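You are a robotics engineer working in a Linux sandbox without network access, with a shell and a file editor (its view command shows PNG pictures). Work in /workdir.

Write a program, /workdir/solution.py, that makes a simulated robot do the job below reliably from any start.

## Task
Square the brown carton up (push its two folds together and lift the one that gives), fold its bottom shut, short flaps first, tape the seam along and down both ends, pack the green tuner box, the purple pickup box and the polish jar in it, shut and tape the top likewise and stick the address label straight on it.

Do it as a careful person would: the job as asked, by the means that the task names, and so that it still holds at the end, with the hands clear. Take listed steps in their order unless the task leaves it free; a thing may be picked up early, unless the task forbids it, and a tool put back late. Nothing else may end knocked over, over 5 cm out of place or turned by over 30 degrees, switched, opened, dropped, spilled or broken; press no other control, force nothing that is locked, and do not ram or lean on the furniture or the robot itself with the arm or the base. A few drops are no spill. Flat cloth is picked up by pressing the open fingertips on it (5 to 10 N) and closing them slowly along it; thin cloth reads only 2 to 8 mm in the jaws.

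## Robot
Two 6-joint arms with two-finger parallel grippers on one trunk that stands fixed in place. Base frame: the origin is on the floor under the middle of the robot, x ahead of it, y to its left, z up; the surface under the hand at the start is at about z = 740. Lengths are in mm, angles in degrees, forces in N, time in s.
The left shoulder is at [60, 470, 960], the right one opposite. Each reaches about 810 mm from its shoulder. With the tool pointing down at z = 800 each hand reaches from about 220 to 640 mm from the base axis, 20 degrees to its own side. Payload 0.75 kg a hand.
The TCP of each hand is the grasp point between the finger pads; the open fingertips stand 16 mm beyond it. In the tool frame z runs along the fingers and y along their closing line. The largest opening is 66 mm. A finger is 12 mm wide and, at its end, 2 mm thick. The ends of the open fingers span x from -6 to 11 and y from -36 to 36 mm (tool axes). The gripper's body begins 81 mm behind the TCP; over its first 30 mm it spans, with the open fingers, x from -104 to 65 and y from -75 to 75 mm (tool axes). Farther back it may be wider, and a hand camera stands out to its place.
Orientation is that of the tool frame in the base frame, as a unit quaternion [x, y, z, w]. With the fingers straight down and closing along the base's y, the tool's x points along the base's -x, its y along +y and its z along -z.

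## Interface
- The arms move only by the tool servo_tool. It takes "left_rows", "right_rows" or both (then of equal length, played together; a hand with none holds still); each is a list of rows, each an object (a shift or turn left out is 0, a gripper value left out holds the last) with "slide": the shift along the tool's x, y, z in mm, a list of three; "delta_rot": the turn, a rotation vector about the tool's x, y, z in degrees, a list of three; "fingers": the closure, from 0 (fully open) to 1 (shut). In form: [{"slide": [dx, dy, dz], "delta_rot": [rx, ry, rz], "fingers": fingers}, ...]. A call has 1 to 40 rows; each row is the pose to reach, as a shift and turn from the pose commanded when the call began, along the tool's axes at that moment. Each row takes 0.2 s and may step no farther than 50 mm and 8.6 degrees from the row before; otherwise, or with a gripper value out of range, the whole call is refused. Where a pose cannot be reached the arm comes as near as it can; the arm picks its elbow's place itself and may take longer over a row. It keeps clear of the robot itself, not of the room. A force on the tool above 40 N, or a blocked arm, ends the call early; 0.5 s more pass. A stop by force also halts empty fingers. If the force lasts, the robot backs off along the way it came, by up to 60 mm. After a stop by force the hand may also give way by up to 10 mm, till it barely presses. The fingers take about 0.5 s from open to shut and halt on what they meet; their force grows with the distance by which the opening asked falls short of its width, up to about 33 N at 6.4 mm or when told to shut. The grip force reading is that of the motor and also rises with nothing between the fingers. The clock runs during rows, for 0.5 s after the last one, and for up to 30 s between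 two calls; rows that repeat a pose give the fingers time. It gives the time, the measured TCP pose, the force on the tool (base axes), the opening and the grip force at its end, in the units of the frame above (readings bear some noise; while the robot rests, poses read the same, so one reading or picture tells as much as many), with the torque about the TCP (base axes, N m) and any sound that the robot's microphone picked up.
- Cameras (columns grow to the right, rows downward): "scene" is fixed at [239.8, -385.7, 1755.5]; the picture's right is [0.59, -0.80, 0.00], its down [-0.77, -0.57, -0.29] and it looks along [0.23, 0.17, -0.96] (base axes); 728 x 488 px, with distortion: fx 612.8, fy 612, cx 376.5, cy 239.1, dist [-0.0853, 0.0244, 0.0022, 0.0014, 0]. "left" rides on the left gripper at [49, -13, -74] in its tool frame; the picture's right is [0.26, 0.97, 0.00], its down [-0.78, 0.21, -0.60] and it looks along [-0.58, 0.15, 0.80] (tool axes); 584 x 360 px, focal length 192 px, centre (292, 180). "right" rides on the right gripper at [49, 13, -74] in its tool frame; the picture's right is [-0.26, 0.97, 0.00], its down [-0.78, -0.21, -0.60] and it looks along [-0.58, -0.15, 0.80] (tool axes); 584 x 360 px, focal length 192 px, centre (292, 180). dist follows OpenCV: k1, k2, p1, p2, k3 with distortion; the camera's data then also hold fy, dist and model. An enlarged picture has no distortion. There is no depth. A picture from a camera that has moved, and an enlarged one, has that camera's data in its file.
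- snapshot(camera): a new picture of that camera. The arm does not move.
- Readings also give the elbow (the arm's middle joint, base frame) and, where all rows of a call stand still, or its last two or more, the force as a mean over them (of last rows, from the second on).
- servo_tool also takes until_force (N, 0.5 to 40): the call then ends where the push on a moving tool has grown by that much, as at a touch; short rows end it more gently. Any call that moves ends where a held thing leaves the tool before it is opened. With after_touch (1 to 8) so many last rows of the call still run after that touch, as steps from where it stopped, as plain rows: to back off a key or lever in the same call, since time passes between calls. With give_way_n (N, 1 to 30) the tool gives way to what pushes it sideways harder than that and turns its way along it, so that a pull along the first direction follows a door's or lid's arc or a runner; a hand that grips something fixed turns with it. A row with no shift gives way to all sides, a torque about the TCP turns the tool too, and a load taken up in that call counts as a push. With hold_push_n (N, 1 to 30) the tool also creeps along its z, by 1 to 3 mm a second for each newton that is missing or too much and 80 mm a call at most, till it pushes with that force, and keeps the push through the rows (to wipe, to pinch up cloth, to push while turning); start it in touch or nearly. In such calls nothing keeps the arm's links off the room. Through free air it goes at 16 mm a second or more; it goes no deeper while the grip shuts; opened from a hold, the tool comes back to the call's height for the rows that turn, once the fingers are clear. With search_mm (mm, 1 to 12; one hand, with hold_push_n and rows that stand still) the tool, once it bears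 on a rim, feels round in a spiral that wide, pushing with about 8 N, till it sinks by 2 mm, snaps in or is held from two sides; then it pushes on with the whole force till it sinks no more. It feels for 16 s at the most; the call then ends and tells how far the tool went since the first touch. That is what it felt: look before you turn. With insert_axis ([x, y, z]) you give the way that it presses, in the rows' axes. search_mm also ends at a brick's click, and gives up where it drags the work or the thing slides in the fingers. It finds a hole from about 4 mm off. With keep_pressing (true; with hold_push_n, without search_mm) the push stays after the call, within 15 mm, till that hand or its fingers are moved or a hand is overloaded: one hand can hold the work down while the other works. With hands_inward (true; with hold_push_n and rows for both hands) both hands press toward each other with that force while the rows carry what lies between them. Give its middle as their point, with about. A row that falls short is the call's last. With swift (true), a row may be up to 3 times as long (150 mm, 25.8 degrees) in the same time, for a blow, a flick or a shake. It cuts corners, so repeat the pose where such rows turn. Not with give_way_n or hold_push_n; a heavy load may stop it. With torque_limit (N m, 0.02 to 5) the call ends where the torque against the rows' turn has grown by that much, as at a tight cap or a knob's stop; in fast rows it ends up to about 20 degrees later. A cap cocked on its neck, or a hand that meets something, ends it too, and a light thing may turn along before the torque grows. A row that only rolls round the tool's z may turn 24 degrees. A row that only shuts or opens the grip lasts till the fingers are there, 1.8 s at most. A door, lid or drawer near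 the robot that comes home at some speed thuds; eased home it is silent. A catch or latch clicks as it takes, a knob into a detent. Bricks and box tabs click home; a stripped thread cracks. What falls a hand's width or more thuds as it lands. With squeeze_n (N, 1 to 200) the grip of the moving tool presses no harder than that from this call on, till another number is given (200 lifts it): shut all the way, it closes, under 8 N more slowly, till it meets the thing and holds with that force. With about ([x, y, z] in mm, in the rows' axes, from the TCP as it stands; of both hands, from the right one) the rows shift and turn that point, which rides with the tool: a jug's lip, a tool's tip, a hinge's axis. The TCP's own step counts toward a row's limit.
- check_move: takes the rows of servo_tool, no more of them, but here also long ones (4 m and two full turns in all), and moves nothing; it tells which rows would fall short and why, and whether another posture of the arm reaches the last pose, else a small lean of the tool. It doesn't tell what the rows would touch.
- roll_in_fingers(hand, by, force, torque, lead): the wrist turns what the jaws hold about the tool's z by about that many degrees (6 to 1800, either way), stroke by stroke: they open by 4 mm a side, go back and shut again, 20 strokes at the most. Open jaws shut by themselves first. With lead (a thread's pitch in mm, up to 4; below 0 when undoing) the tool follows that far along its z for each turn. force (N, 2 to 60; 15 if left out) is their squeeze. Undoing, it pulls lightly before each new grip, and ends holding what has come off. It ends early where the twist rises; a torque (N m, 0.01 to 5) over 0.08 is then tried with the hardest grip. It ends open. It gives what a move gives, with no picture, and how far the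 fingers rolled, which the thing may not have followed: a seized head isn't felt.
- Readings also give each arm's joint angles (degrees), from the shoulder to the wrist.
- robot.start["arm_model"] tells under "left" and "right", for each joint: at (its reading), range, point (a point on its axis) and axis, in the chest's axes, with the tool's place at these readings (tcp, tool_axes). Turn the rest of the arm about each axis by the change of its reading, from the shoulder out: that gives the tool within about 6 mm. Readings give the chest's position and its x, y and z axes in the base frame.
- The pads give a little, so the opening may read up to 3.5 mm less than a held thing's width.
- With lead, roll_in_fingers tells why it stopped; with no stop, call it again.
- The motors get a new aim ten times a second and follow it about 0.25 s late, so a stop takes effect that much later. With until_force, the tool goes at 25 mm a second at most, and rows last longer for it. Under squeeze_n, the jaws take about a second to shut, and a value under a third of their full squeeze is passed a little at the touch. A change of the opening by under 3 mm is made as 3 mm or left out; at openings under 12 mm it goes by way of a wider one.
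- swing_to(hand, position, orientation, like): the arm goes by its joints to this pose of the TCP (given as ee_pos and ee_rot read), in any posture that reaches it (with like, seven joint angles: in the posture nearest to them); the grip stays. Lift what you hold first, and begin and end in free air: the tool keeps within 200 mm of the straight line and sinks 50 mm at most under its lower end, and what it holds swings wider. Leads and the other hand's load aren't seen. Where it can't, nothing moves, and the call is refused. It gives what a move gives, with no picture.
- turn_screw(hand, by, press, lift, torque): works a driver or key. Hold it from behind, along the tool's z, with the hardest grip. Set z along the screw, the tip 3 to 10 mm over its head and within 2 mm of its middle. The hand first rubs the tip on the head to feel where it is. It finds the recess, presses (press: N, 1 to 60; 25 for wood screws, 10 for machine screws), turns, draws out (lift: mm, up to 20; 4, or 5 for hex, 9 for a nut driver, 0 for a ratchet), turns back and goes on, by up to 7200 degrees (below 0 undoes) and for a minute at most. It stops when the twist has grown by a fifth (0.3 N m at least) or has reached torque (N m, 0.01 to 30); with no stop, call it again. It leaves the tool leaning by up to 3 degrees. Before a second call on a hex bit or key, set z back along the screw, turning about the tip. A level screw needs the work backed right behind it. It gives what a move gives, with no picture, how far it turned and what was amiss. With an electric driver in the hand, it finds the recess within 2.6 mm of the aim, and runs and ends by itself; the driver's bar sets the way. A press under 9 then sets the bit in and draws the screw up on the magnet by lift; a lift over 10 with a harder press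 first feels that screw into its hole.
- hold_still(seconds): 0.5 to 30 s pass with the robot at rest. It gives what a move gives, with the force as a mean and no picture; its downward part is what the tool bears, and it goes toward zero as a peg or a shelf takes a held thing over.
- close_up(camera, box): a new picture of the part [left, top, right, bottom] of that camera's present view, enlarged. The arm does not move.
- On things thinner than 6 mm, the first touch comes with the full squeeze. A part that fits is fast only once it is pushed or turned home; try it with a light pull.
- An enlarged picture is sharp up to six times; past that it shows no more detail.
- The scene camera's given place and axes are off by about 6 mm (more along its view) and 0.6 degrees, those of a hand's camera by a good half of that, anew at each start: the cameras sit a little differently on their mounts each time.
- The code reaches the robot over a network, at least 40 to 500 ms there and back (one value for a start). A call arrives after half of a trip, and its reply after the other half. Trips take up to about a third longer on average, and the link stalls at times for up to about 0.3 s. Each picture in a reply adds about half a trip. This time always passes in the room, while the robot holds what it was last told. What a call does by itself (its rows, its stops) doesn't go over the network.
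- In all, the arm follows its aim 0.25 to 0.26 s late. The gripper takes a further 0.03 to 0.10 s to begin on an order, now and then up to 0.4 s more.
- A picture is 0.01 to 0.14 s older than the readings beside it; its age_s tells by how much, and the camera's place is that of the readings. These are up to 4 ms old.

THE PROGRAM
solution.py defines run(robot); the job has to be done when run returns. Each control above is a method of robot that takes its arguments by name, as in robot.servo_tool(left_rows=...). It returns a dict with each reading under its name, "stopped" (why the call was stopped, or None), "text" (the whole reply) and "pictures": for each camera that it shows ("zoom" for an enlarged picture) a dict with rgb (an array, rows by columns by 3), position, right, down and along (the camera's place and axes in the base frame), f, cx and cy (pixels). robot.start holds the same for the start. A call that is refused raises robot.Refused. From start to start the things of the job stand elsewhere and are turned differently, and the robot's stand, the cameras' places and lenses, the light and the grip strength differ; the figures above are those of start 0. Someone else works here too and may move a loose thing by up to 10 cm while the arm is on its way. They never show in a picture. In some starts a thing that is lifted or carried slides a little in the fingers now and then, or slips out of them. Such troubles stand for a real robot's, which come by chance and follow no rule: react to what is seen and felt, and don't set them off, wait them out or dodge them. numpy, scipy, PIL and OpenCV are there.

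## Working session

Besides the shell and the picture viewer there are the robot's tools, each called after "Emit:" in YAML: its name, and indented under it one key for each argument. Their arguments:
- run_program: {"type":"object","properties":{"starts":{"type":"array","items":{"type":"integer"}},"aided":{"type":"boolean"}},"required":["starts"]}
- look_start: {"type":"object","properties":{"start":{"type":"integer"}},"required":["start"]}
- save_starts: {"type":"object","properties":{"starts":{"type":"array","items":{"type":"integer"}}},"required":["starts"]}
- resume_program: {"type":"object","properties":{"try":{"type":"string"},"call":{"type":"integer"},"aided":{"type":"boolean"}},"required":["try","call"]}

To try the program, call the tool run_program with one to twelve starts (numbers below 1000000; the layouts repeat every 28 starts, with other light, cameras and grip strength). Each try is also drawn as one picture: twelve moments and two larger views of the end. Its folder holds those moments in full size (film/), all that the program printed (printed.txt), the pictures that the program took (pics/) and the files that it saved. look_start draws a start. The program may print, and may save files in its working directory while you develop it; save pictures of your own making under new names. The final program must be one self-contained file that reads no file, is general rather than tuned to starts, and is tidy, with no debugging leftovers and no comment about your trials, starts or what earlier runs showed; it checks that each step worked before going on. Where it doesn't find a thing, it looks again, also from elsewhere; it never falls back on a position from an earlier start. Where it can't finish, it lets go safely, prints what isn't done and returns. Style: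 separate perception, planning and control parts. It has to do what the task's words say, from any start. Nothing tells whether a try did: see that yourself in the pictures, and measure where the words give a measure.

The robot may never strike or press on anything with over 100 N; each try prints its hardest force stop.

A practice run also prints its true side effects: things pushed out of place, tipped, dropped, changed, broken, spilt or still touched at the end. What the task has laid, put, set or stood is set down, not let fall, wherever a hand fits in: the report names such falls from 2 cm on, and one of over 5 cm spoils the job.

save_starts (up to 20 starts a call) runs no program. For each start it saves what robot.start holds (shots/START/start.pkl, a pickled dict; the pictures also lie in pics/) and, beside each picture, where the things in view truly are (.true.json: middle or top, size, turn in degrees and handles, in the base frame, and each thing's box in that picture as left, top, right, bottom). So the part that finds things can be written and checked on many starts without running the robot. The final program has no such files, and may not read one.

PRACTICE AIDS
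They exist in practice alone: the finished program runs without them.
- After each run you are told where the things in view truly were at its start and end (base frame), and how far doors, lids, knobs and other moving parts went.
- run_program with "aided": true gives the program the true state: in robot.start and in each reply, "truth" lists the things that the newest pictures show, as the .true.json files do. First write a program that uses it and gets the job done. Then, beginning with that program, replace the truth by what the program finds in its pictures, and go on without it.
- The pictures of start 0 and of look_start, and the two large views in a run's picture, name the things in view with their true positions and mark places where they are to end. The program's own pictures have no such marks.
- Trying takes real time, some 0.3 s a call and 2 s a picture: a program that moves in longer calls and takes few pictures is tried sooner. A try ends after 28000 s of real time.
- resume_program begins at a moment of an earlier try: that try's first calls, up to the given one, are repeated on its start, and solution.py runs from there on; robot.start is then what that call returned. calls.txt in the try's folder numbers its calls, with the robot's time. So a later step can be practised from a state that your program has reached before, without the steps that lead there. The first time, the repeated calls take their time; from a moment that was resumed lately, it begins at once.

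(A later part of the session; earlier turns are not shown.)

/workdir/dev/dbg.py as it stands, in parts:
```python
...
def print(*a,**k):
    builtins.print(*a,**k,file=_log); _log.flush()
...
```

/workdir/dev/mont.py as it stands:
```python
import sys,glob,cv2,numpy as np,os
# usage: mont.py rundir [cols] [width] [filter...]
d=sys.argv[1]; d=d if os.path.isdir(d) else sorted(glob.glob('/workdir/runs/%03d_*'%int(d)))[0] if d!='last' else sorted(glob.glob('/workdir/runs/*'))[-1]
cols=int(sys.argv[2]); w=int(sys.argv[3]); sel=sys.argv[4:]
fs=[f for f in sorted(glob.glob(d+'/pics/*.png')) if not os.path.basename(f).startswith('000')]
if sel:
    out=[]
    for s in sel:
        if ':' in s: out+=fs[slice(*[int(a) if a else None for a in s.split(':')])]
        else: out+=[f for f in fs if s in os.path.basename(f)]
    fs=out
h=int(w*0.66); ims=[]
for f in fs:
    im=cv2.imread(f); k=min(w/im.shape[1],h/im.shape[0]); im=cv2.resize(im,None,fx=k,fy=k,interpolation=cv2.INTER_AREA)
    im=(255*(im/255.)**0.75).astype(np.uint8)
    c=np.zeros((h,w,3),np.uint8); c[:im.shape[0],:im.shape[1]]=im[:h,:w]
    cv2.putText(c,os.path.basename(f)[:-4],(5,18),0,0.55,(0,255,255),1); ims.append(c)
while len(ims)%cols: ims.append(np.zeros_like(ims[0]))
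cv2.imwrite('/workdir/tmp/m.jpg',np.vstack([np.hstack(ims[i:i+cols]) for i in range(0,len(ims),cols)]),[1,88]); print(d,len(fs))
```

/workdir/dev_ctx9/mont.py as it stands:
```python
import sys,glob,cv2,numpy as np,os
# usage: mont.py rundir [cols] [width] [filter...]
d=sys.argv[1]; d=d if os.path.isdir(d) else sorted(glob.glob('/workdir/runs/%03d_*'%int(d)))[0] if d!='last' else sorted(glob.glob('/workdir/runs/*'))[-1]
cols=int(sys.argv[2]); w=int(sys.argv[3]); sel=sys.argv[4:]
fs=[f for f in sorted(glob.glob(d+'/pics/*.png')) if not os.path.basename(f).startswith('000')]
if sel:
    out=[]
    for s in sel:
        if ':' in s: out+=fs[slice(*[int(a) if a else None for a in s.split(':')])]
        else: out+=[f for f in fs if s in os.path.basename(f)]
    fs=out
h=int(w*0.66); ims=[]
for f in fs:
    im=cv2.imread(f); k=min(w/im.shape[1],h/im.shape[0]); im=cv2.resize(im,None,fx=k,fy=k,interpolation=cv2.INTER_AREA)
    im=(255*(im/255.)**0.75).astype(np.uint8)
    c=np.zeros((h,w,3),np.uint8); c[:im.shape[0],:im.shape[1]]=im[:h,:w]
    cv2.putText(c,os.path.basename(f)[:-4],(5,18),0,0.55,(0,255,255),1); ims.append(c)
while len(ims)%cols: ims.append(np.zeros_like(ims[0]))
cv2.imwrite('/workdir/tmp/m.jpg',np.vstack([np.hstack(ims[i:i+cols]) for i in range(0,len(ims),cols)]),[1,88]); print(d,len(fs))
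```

```bash
cd /workdir; python3 dev/mont.py runs/078_start18 3 500 229_ 231_ 235_ 237_ 239_ 244_; tail -32 runs/078_start18/log.txt | cut -c1-200; echo ------; tail -25 runs/078_start5/log.txt | cut -c1-200
```

```text
runs/078_start18 6
     ~  C 322,-258,876 y-60.0 t90; wall 87; Blrfb 0,98,1,0; Tlrfb 0,0,0,1
   see #175 0.91 395,-213,30,87,1,2,51,-1 err -3,2,0,0
   see #183 0.89 394,-212,30,86,1,2,50,0 err -4,2,0,0
[pushed] #186 t=348 | L 428,-119,966 lag 1,-1,-7 F -12,20,3 w 66
     ~  C 331,-278,878 y-60.0 t90; wall 93; Blrfb 47,50,0,0
[pushed] #190 t=355 | L 428,-103,930 lag -1,-2,-3 F 3,-6,11 w 40
     ~  C 326,-270,878 y-60.0 t90; wall 90; Blrfb 101,49,0,0
[press 8] #192 t=356 | L 427,-102,924 lag 0,-2,2 F -3,4,7 w 40
     ~ low C 326,-270,878 y-60.0 t90; wall 90; Blrfb 108,49,0,0
[press 14] #200 t=369 | R 405,-313,915 lag 1,2,4 F 2,2,10 w 0
     ~  C 327,-251,876 y-55.0 t90; wall 87; Blrfb 111,113,0,0; Tlrfb 0,0,-,1
[24] #202 t=372 | L 425,-99,918 lag -4,-9,12 F 4,0,6 w 22
     ~  C 324,-254,877 y-53.0 t90; wall 87; Blrfb 114,114,0,8; Tlrfb 0,0,0,1
[56] #204 t=374 | L 420,-104,932 lag 3,-3,2 F -3,9,9 w 3
     ~  C 323,-255,876 y-53.0 t90; wall 87; Blrfb 96,113,0,51; Tlrfb 0,0,0,1
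     ~ unpinned C 321,-257,877 y-53.0 t90; wall 87; Blrfb 94,88,0,51
[taken] #210 t=382 | L 417,-107,933 lag 6,0,1 F -2,3,9 w 3 | R 474,-272,972 lag 1,-1,-5 F 15,-2,-1 w 3
     ~  C 318,-257,877 y-54.0 t90; wall 87; Blrfb 94,88,0,52
[handed] #212 t=385 | L 373,-86,959 lag 0,-1,2 F 6,-17,-4 w 26 | R 471,-275,970 lag 1,0,-6 F 9,0,3 w 3
     ~  C 318,-259,878 y-55.0 t90; wall 89; Blrfb 87,87,0,53
[flat] #214 t=389 | R 444,-287,944 lag -2,0,-9 F -9,0,20 w 48
     ~  C 313,-252,884 y-58.0 t90; wall 89; Blrfb 89,89,0,81; Tlrfb 0,0,2,-1
[press 16] #218 t=391 | R 444,-287,943 lag -3,-1,-8 F 0,2,22 w 48
[flat] #219 t=393 | R 465,-279,939 lag -1,0,-10 F 14,0,16 w 0
     ~  C 313,-252,884 y-58.0 t90; wall 89; Blrfb 89,89,0,81; Tlrfb 0,0,2,-1
[press 16] #222 t=395 | R 465,-279,939 lag -1,0,-10 F 5,0,18 w 0
   see #227 0.12 0.63 336,-179,55,92,90,-1,90,92 err 0,0,1,1
   see #231 0.66 0.66 336,-179,55,92,90,-1,90,92 err -1,0,1,0
unreachable left None
FAILED close_flaps #231 Trouble('the left hand cannot reach') play:265 < move:306 < take_flap:1873 < fold_front:2009 < close_flaps:2035
     ~ end C 287,-252,876 y-36.0 t90; wall 91; Blrfb 88,85,0,44; Tlrfb 0,0,1,-
[end] #232 t=405 | L 173,-172,1012 lag 4,-2,-3 F 1,27,-7 w 46 q 91,48,31,-35,77,56 | R 459,-284,923 lag 4,4,5 F -1,-1,4 w 0
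------
plan flat [499.4 -59.5] 6
plan (-90, 0) 0 0.0
   see #69 0.89 500,-58,5,2,0,0,1,0 err 9,12,0,0
   rise 2.3 shift 9.9
[lifted] #95 t=197 | L 471,71,742 lag -8,-2,-10 F -8,10,12 w 0 | R 496,-284,846 lag 0,7,2 F 0,-5,-7 w 66
     ~  C 493,-58,742 y-87.0 t0; wall 30
[90] #97 t=204 | R 483,-139,929 lag -1,2,-4 F -14,-9,0 w 66
     ~  C 493,-60,743 y-87.0 t0; wall 91
     ~ slid C 493,-59,742 y-87.0 t0; wall 91
[over] #103 t=217 | R 471,-19,883 lag 0,0,-6 F -16,-13,0 w 66
     ~  C 492,-57,742 y-87.0 t0; wall 134
   see #112 0.96 498,-45,4,71,0,0,1,1 err 7,10,1,0
     ~ square_up done #113 t=229 cpu 4: C 491,-55,742 y-87.0 t0; wall 70
plan (360, -230, 40) (1, 50, 20, 0)
   see #117 0.96 498,-45,4,71,-1,1,1,0 err 7,10,1,0
[up] #121 t=255 | R 314,-109,981 lag 2,2,-10 F -12,-13,4 w 3
   see #127 0.40 0.95 410,-189,66,65,1,-2,1,2 err 11,8,0,0
     ~ stand_up done #128 t=265 cpu 2: C 333,-255,876 y-24.0 t90; wall 64; Tlrfb -,-,1,-
plan work (400, -200, 30) 1.0
plan (90, 45, 180) (-83, 40, 0, 42, 180) (-88, -68, 180, -10) (-97, -38, 0, 0)
   see #133 0.95 410,-189,66,64,1,-1,1,1 err 11,8,0,0
     ~ slid C 307,-214,877 y-62.0 t90; wall 66; Tlrfb 0,0,1,0
FAILED close_flaps #137 Trouble('the left hand cannot reach') travel:1606 < take_flap:1870 < pull_square:1920 < close_flaps:2026 < run:2357
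     ~ end C 307,-214,877 y-62.0 t90; wall 66; Tlrfb 0,0,1,0
[end] #138 t=292 | L 373,86,1181 lag 2,0,-9 F 2,0,0 w 0 | R 481,-304,986 lag -1,0,2 F 13,7,2 w 3
```

View /workdir/tmp/m.jpg

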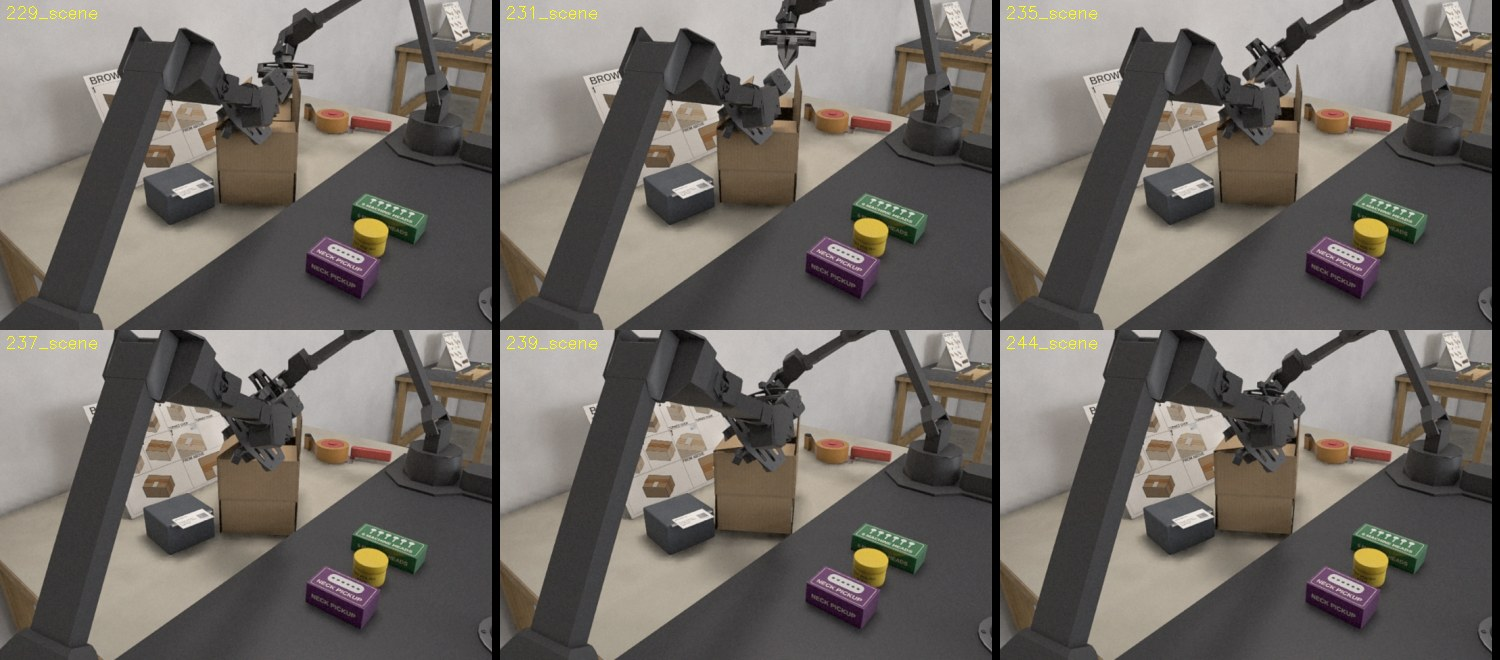

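```bash
cd /workdir; python3 - <<'E'
from PIL import Image
import glob
fs=[glob.glob('runs/078_start18/pics/%s_scene.png'%n)[0] for n in ('237','239','244')]
ims=[Image.open(f) for f in fs]; print(ims[0].size)
W,H=ims[0].size
box=(int(W*.38),int(H*.05),int(W*.72),int(H*.68))
o=Image.new('RGB',(1650,int(550*(box[3]-box[1])/(box[2]-box[0]))))
for i,im in enumerate(ims): o.paste(im.crop(box).resize((550,o.size[1]),Image.LANCZOS),(550*i,0))
o.save('tmp/m.jpg',quality=88)
E
ls runs/078_start18/pics | sed -n '/^24[4-9]\|^25/p' | grep png | tr '\n' ' '; grep -n "PLATFORM =\|^SHELF\|^POST\|^TOP =\|^TABLE" dev/*.py | head
```

```text
(728, 488)
244_scene.png 249_left.png 250_right.png 251_scene.png 253_left.png 254_right.png 255_scene.png 256_scene.png dev/base.py:11:TABLE = 740.0
dev/base_old.py:10:TABLE = 740.0
dev/shape.py:157:SHELF = 833.0
dev/shape.py:158:PLATFORM = Block(pose((-120, 0, SHELF - 200)), (600, 1180, 400))
dev/shape.py:159:POST = Block(pose((-250, 0, 1200)), (240, 240, 800))
dev/shape.py:160:TOP = Block(pose((600, 0, TABLE - 100)), (900, 2400, 200))
```

View /workdir/tmp/m.jpg

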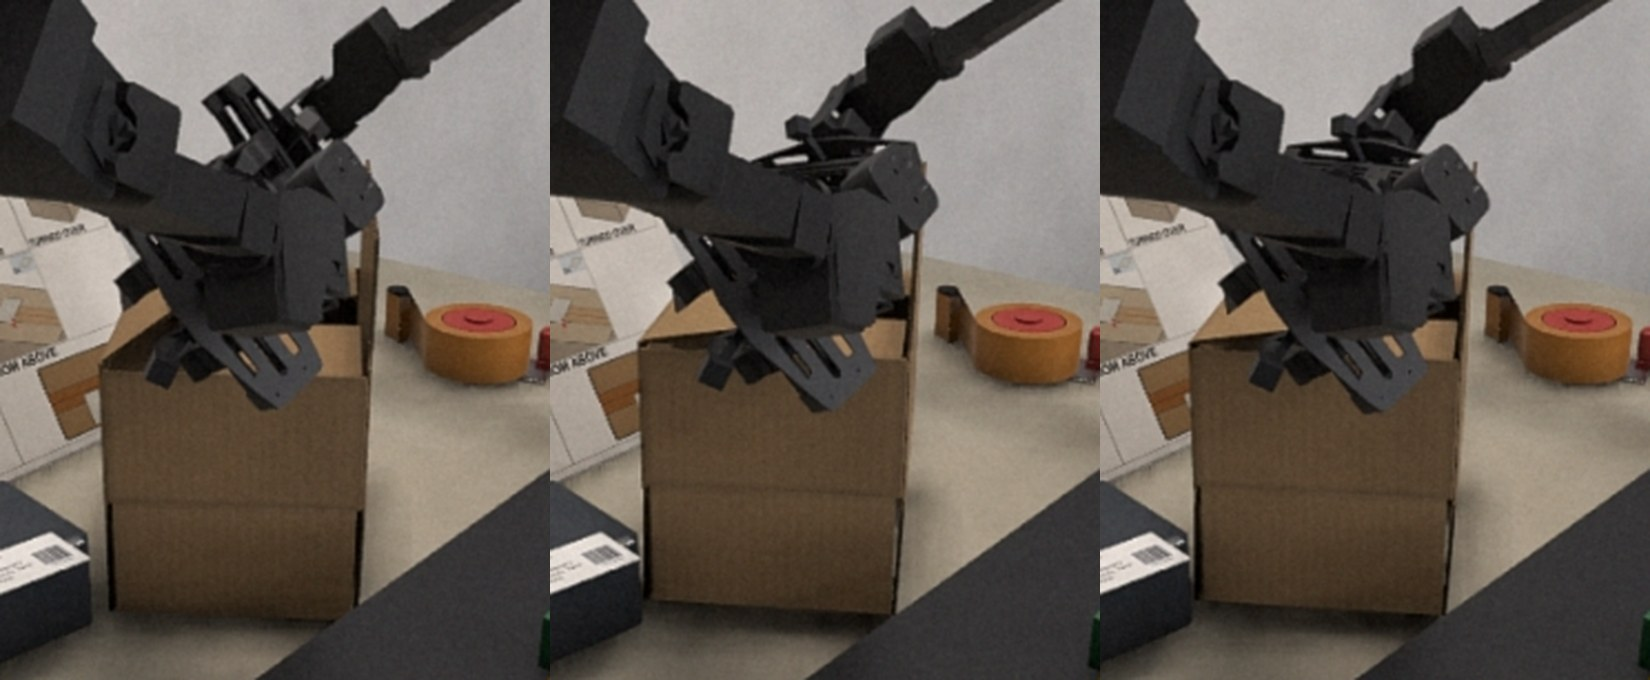

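```bash
cd /workdir; sed -n 1,150p dev/base.py | grep -n "" | sed -n 60,150p | cut -d: -f2-; sed -n '/^class Carton/,/^def /p' dev/shape.py | head -70; for s in 44 47 18; do grep -h "square_up done\|stand_up done" runs/07[678]_start$s/log.txt | cut -c1-110; done
```

```text
    return np.column_stack([np.cross(y, z), y, z])


def blend(A, B, t):
    return pose(A[:3, 3] * (1 - t) + B[:3, 3] * t,
                A[:3, :3] @ from_rotvec(t * rotvec(A[:3, :3].T @ B[:3, :3])))


def gap(A, B):
    return np.linalg.norm(A[:3, 3] - B[:3, 3]), np.linalg.norm(rotvec(A[:3, :3].T @ B[:3, :3]))


LOW = vec(-175, -104, 2, -175, -105, -175)
HIGH = vec(175, 70, 178, 175, 126, 175)
UPPER, FORE, HAND = vec(60, 0, 300), 300.0, 200.0


def rz(d):
    c, s = np.cos(np.radians(d)), np.sin(np.radians(d))
    return np.array([[c, -s, 0], [s, c, 0], [0, 0, 1.0]])


def ry(d):
    c, s = np.cos(np.radians(d)), np.sin(np.radians(d))
    return np.array([[c, 0, s], [0, 1.0, 0], [-s, 0, c]])


def links(hand, q):
    """Frames of the upper arm, the forearm, the wrist and the tool."""
    s = SIDE[hand]
    base = rz(-s * q[0])
    upper = pose((60, 470 * s, 960), base @ ry(q[1]))
    fore = pose(apply(upper, UPPER), base @ ry(q[1] + q[2]))
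    wrist = pose(apply(fore, (0, 0, FORE)), fore[:3, :3] @ rz(-s * q[3]) @ ry(q[4]))
    tool = pose(apply(wrist, (0, 0, HAND)), wrist[:3, :3] @ rz(-s * q[5]))
    return upper, fore, wrist, tool


def forward(hand, q):
    return links(hand, q)[3]


def postures(hand, T):
    """Joint angles that give a tool pose, whether within the joints' ranges or not."""
    s = SIDE[hand]
    w = T[:3, 3] - HAND * T[:3, 2] - (60, 470 * s, 960)
    q1 = -s * np.degrees(np.arctan2(w[1], w[0]))
    r, a = np.hypot(w[0], w[1]), np.linalg.norm(UPPER)
    d = np.hypot(r, w[2])
    c = (d * d - a * a - FORE * FORE) / (2 * a * FORE)
    if abs(c) > 1:
        return []
    bend = np.arccos(c)
    lean = np.arctan2(r, w[2]) - np.arctan2(FORE * np.sin(bend), a + FORE * np.cos(bend))
    crank = np.arctan2(UPPER[0], UPPER[2])
    q2, q3 = np.degrees(lean - crank), np.degrees(bend + crank)
    M = (rz(-s * q1) @ ry(q2 + q3)).T @ T[:3, :3]
    out = []
    for k in (1, -1):
        q5 = k * np.degrees(np.arccos(np.clip(M[2, 2], -1, 1)))
        q4 = np.degrees(np.arctan2(k * M[1, 2], k * M[0, 2]))
        q6 = np.degrees(np.arctan2(k * M[2, 1], -k * M[2, 0]))
        out.append(vec(q1, q2, q3, -s * q4, q5, -s * q6))
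    return out


def margin(q):
    return float(np.min(np.minimum(q - LOW, HIGH - q)))


def posture(hand, T):
    """The joint angles for a tool pose, with the wrist bent the usual way if its ranges allow."""
    for q in postures(hand, T):
        if margin(q) > 0:
            return q
    raise Trouble('the %s hand cannot reach' % hand)


def line(A, B, mm=30.0, deg=7.0):
    d, a = gap(A, B)
    n = max(1, int(np.ceil(max(d / mm, a / deg))))
    return [blend(A, B, (i + 1) / n) for i in range(n)]


class Trouble(Exception):
    """A step that did not work."""


def follow(hand, path, q):
    """The joint angles along a path for an arm that begins at q; None where it is out of reach."""
    out = []
class Carton:
    """The carton: values are x, y, its turn, its corner's angle and the angles of the upper flaps; z tells how it stands."""

    name = 'carton'
    LYING, BOTTOM_UP, TOP_UP = TABLE, TABLE + 136.5, TABLE + 53.5

    def __init__(self, values=None, z=TABLE):
        self.values, self.z = None if values is None else np.array(values, float), z

    @property
    def base(self):
        return place(*self.values[:3])

    @property
    def frame(self):
        x, y, yaw, corner = self.values[:4]
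        return lying_frame(x, y, yaw, corner) if self.z == self.LYING else place(x, y, yaw + 90, self.z)

    @property
    def seam(self):
        """The frame in the middle of the upper opening, at the height of the short flaps' hinges."""
        return self.frame @ pose((0, 0, hinge_height(WIDTH)))

    def hinge(self, side):
        """The frame on an upper flap's hinge: x along it, y inward, z up."""
        F, length = wall_frames(self.values[3])[SIDES.index(side)]
        return self.frame @ F @ pose((0, 0, hinge_height(length)))

    @property
    def solids(self):
        return carton_solids(self.frame, self.values[3], self.values[4:], [90.0 * (self.z == self.TOP_UP)] * 4)

    def parts(self, values):
        return {'brown': Carton(values, self.z).solids}

    @property
    def blocks(self):
        P = apply(inv(self.base), np.vstack(self.solids))
        return [Block(self.base @ pose((P.min(0) + P.max(0)) / 2), np.ptp(P, axis=0))]


ITEMS = {'green tuner box': (115.0, 50.0, 34.0), 'purple pickup box': (90.0, 52.0, 38.0), 'polish jar': (52.0, 52.0, 42.0)}
FEEDER, LABEL = (120.0, 118.0, 75.0), (46.0, 76.0, 0.4)
EASEL = pose(R=ry(30))
HANDLE = cuboid((129, 18, 29), (-125, -24, 0))
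ROLL = cylinder(52.5, -23, 25, 24) + (0, 1.5, 0)
ROLLER = vec(105.0, -63.5, 0)
ON_ROLLER = cylinder(12, -23, 25, 12) + ROLLER
STRIP = np.array([(x, y, z) for x, y in ((47, 23), (46, 22), (95, -70), (94, -71)) for z in (-23, 25)], float)
GUN = np.vstack([cylinder(54, -29, 29, 8), lattice((94, 118), (-74, -38), (-29, 29)), lattice((-193, -130), (-33, -11), (-18, 18))])


def item_solids(name, T):
     ~ square_up done #132 t=245 cpu 9: C 415,-154,742 y-89.0 t0; wall 71
     ~ stand_up done #147 t=280 cpu 1: C 332,-237,876 y-45.0 t90; wall 80; Blrfb 0,0,1,-1
     ~ square_up done #130 t=242 cpu 9: C 414,-153,742 y-90.0 t0; wall 71
     ~ stand_up done #145 t=277 cpu 2: C 329,-240,876 y-44.0 t90; wall 80; Blrfb 0,0,1,-1
     ~ square_up done #145 t=262 cpu 9: C 402,-143,742 y-87.0 t0; wall 71
     ~ stand_up done #160 t=296 cpu 1: C 331,-238,876 y-44.0 t90; wall 79; Blrfb 0,0,1,-1
     ~ square_up done #143 t=306 cpu 10: C 381,-239,742 y-93.0 t0; wall 75
     ~ stand_up done #160 t=350 cpu 2: C 327,-252,876 y-44.0 t90; wall 83; Blrfb 1,0,1,0
     ~ square_up done #131 t=281 cpu 10: C 379,-241,742 y-92.0 t0; wall 75
     ~ stand_up done #147 t=323 cpu 2: C 321,-257,876 y-47.0 t90; wall 84; Blrfb 0,0,1,0
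     ~ square_up done #130 t=280 cpu 10: C 380,-239,742 y-92.0 t0; wall 75
     ~ stand_up done #146 t=322 cpu 2: C 331,-248,876 y-45.0 t90; wall 83; Blrfb 0,0,1,-1
     ~ square_up done #171 t=307 cpu 11: C 370,-288,742 y-95.0 t0; wall 72
     ~ stand_up done #187 t=345 cpu 2: C 329,-252,876 y-47.0 t90; wall 84; Blrfb 0,0,1,-1
     ~ square_up done #133 t=246 cpu 9: C 369,-276,742 y-94.0 t0; wall 72
     ~ stand_up done #149 t=284 cpu 2: C 329,-252,876 y-48.0 t90; wall 84; Blrfb 0,0,1,-1
     ~ square_up done #133 t=248 cpu 9: C 366,-271,742 y-92.0 t0; wall 73
     ~ stand_up done #149 t=286 cpu 2: C 324,-258,876 y-47.0 t90; wall 84; Blrfb 0,0,1,-1
```

```bash
cd /workdir; cat dev/find.py | sed -n 60,183p; cat dev/t9.py | head -40; cat mk.py | head -50
```

```text
            px = view.project(points)
            seen = sample(view.hidden, px, 1) == 0
            total += seen * (2 * sample(view.score(colour), px) - 1)
            weight += seen
        maps.append(total / (weight + 0.05))
    local, found = cell * np.dstack(np.meshgrid(*[np.arange(-half, half + 1)] * 2, indexing='ij')), []
    for turn in thing.turns:
        match = 0
        for evidence, (_, _, size, centre) in zip(maps, thing.patches):
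            out = (np.abs(local @ rz(turn)[:2, :2] - centre) - np.divide(size, 2)).max(2)
            inside, ring = out < 0, (out > 2) & (out < 18)
            match = match + cv2.matchTemplate(evidence, (inside / inside.sum() - ring / ring.sum()).astype(np.float32), cv2.TM_CCORR)
        i, j = np.unravel_index(np.argmax(match), match.shape)
        found.append((float(match[i, j]) / 2 / len(maps), xs[i + half], ys[j + half], turn))
    quality, *values = max(found)
    return np.array(values, float), quality


def locate(views, thing, middle, reach):
    """Finds a thing near the middle and notes its place; tells whether it did."""
    values, quality = search(views, thing, middle, reach)
    if quality < 0.22:
        return False
    model = Model(thing.parts, values, (20, 20, 20 if len(thing.turns) > 1 else 0.01), views)
    fit([model], (12, 8, 5, 4, 3, 3))
    if model.agreement < 0.4 or model.seen < 15:
        return False
    thing.values = model.values
    return True


def locate_leaflet(views, leaflet, middle, reach):
    """The leaflet's foot shows its distance and its turn; where it stands along that line is told by its outline."""
    foot, _ = search(views, leaflet, middle, reach)
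    models = [Model(leaflet.parts, foot + along * direction(foot[2] + 90), (30, 40, 10), views) for along in (-160, -80, 0, 80, 160)]
    for model in models:
        fit([model], (20, 14, 9, 6, 4, 3))
    model = max(models, key=lambda m: m.seen)
    leaflet.values = model.values if model.seen > 40 else None


def brown_area(views, carton):
    """How much of a carton's outline, in mm², the views show to be brown, less what they show not to be."""
    total = 0.0
    for view in views:
        scale = np.linalg.norm(view.pose()[:3, 3] - carton.frame[:3, 3]) / view.f[0]
        total += scale ** 2 * (2 * view.score('brown') - 1)[(view.cover(carton.solids) > 0) & (view.hidden == 0)].sum()
    return total


def search_carton(views, guess, reach, turn):
    """The guess, shifted and turned so that it lies on brown in all the views."""
    shifts = lattice(*[np.arange(-reach, reach + 1, 12.0)] * 2, (0,))
    found = []
    for angle in np.arange(-turn, turn + 1, 7.0):
        carton = Carton(guess.values + np.eye(8)[2] * angle, guess.z)
        points = np.vstack([[0.8 * p + 0.2 * s.mean(0) for p in s[[0, 3, 5, 6]]] for s in carton.solids])
        match = 0
        for view in views:
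            px = view.project(points + shifts[:, None])
            match = match + np.where(sample(view.hidden, px, 1) > 0, 0.7, sample(view.score('brown'), px)).mean(1)
        for i in np.argsort(-match)[:3]:
            found.append(Carton(carton.values + np.append(shifts[i], np.zeros(5)), guess.z))
    return max(found, key=lambda c: brown_area(views, c))


def fit_carton(views, guess, flaps=3.0):
    """The carton that best matches the views, near a guess whose flaps' angles are known that well; and how well it does."""
    lying = guess.z == Carton.LYING
    model = Model(guess.parts, guess.values, [25, 25, 10, 15 if lying else 4 if guess.z == Carton.BOTTOM_UP else 1, *np.broadcast_to(flaps, 4)], views)
    fit([model], (20, 14, 9, 6, 4, 3, 3))
    return Carton(model.values, guess.z), model.agreement if model.seen > 40 else 0.0


def fit_gun(views, hand, grasp):
    """How the hand, at this pose, holds the tape gun; and how well the views agree with that."""
    def gun_frame(v):
        return hand @ pose(v[:3], from_rotvec(v[3:])) @ inv(grasp)

    def parts(v):
        return {'red': [apply(gun_frame(v), HANDLE)], 'brown': [apply(gun_frame(v), s) for s in (ROLL, STRIP, ON_ROLLER)]}

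    models = [Model(parts, (0, 0, 0, 0, swing, 0), (6, 4, 6, 2, 8, 2), views) for swing in (0, -7, 7)]
    for model in models:
        fit([model], (9, 6, 4, 3, 3))
    print('   gunfit',*['%s %d %.2f;'%(I(m.values),m.seen,m.agreement) for m in models])
    model = max(models, key=lambda m: m.seen)
    return inv(gun_frame(model.values)) @ hand, model.agreement if model.seen > 15 else 0.0


class Sight:
    """Takes pictures, and learns from the first ones how far the cameras and the joints' readings are off."""

    def __init__(self, rig):
        self.rig, self.optics = rig, Optics()

    def view(self, camera):
        rig, solids = self.rig, []
        picture = rig.robot.snapshot(camera=camera)['pictures'][camera]
        view = View(camera, picture, rig.arm[camera].read if camera in HANDS else None, self.optics)
        for hand, arm in rig.arm.items():
            solids += [column(hand).corners]
            if hand == camera:
                solids += [apply(arm.at, np.vstack([finger_points(arm.width, k), lattice((-26, 28), [k * (arm.width / 2 + w) for w in (0, 40)], (-36, -64))]))
                           for k in (-1, 1)]
            else:
                solids += [b.corners for b in arm_blocks(hand, arm.q)]
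        view.hide_robot(solids)
        if camera in HANDS:
            view.hidden[300:] = 1
        return view

    def calibrate(self, things, views, open_views, reaches):
        """Fits the things' places, the cameras' errors and the joints' offsets together."""
        fingers = Model(fingertip_parts, (), (), [v.from_tool() for v in open_views])
        fit([fingers], (12, 12, 8, 8, 6, 4), self.optics)
        models = [Model(t.parts, t.values, (200, 200, 40), views) for t in things]
        fit([fingers] + models, reaches, self.optics)
        for thing, model in zip(things, models):
            thing.values = model.values
        for hand, arm in self.rig.arm.items():
            arm.want = arm.want - arm.offset + self.optics.error[hand][:6]
            arm.offset = self.optics.error[hand][:6].copy()
        return models[0].agreement
import os,sys; os.chdir('/workdir/tmp')
exec(open('/workdir/solution.py').read())
from builtins import print
np.set_printoptions(precision=0,suppress=True)
LAY=pickle.load(open('layouts.pkl','rb'))
def blocks_of(L):
    T=things_of_the_job(); out=[]
    for k in ('tape gun','label feeder','leaflet'): T[k].values=np.array(LAY[L][k],float); out+=T[k].blocks
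    return out
def tr(f,*a):
    try: return f(*a)
    except Trouble as e: return 'NO '+str(e)
def kept(path):
    out=[]
    with open(path,'rb') as f:
        try:
            while True:
                ws,extra=pickle.load(f); vs=[]
                for w in ws:
                    v=object.__new__(View); v.__dict__.update(w); v.optics=Optics(); v.optics.__dict__.update(w['optics']); v.scores={}
                    l=np.log(cv2.GaussianBlur(v.rgb.astype(np.float32),(0,0),0.7)+6); v.tones=np.dstack([l[...,0]-l[...,1],l[...,2]-l[...,1],l[...,1]]); vs.append(v)
                out.append((vs,*extra))
        except EOFError: return out
def draw(v,sets,P=None,half=90,k=4):
    im=cv2.resize(v.rgb[...,::-1],None,fx=k,fy=k,interpolation=cv2.INTER_CUBIC); im=np.ascontiguousarray((255*(im/255.)**0.75).astype(np.uint8))
    for solids,c in sets:
        for s in solids:
            px=(v.project(s)+.5)*k-.5; cv2.polylines(im,[np.round(px[hull(px)]).astype(np.int32)],True,c,1)
    if P is None: return im
    u=(v.project(P)*k).astype(int); h=half*k; im=cv2.copyMakeBorder(im,h,h,h,h,0); u=np.clip(u,0,(im.shape[1]-2*h,im.shape[0]-2*h)); return im[u[1]:u[1]+2*h,u[0]:u[0]+2*h]
def why(hand,path,flip=0):
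    path=path[:1]+route(path[0],path[1:],40,10)
    first=postures(hand,path[0]); qs=follow(hand,path,first[flip]) if first else None
    if qs is None: return 'far'
    P=np.vstack([apply(T,hand_points()) for T in path])
    v={'J%d:'%(i+1):np.minimum(qs[:,i]-LOW[i],HIGH[i]-qs[:,i]).min() for i in range(6)}
    v.update(elb=qs[:,2].min()-18,fold=160-qs[:,2].max(),w=np.abs(qs[:,4]).min()-4,pl=PLATFORM.distance(P).min()-8,po=POST.distance(P).min(),st=60-np.abs(np.diff(qs,axis=0)).max())
    k=min(v,key=v.get); return '%s%d'%(k,v[k])+('/%d'%qs[:,2].min() if qs[:,2].min()<62 else '')
exec(sys.argv[1])
#!/usr/bin/env python3
"""mk.py stage,stage,... [extra files] [@try_start:stage] [-v] -> solution.py"""
import sys,glob,pickle,base64
files='base shape eye find geo plan job dbg'.split(); res=None; tail=''
for a in sys.argv[2:]:
    if a.startswith('@'): res=a[1:].split(':')
    elif '=' in a:
        n,st=a.split('='); tail+='BY_START[%r]=%r\n'%(tuple(pickle.load(open('/workdir/shots/%s/start.pkl'%n,'rb'))['left_ee_pos']),st.split(','))
    elif a=='-v': tail+='VERBOSE=True\n'
    else: files.append(a)
src='\n\n'.join(open('/workdir/dev/'+a+'.py').read() for a in files)+'\nSTAGES=%r\n'%sys.argv[1].split(',')+tail
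if res:
    t,s=res[0].split('_'); d='/workdir/runs/%03d_start%s'%(int(t),s); best=None
    with open(d+'/states.pkl','rb') as f:
        try:
            while True:
                st=pickle.load(f)
                if st['name']==res[1]: best=st
        except EOFError: pass
    print('resume',d,'state n',best['n'],'first call',open(d+'/calls.txt').readline().strip())
    src+='RESUME=%r\n'%base64.b64encode(pickle.dumps(best))
open('/workdir/solution.py','w').write(src)
compile(src,'solution.py','exec')
```

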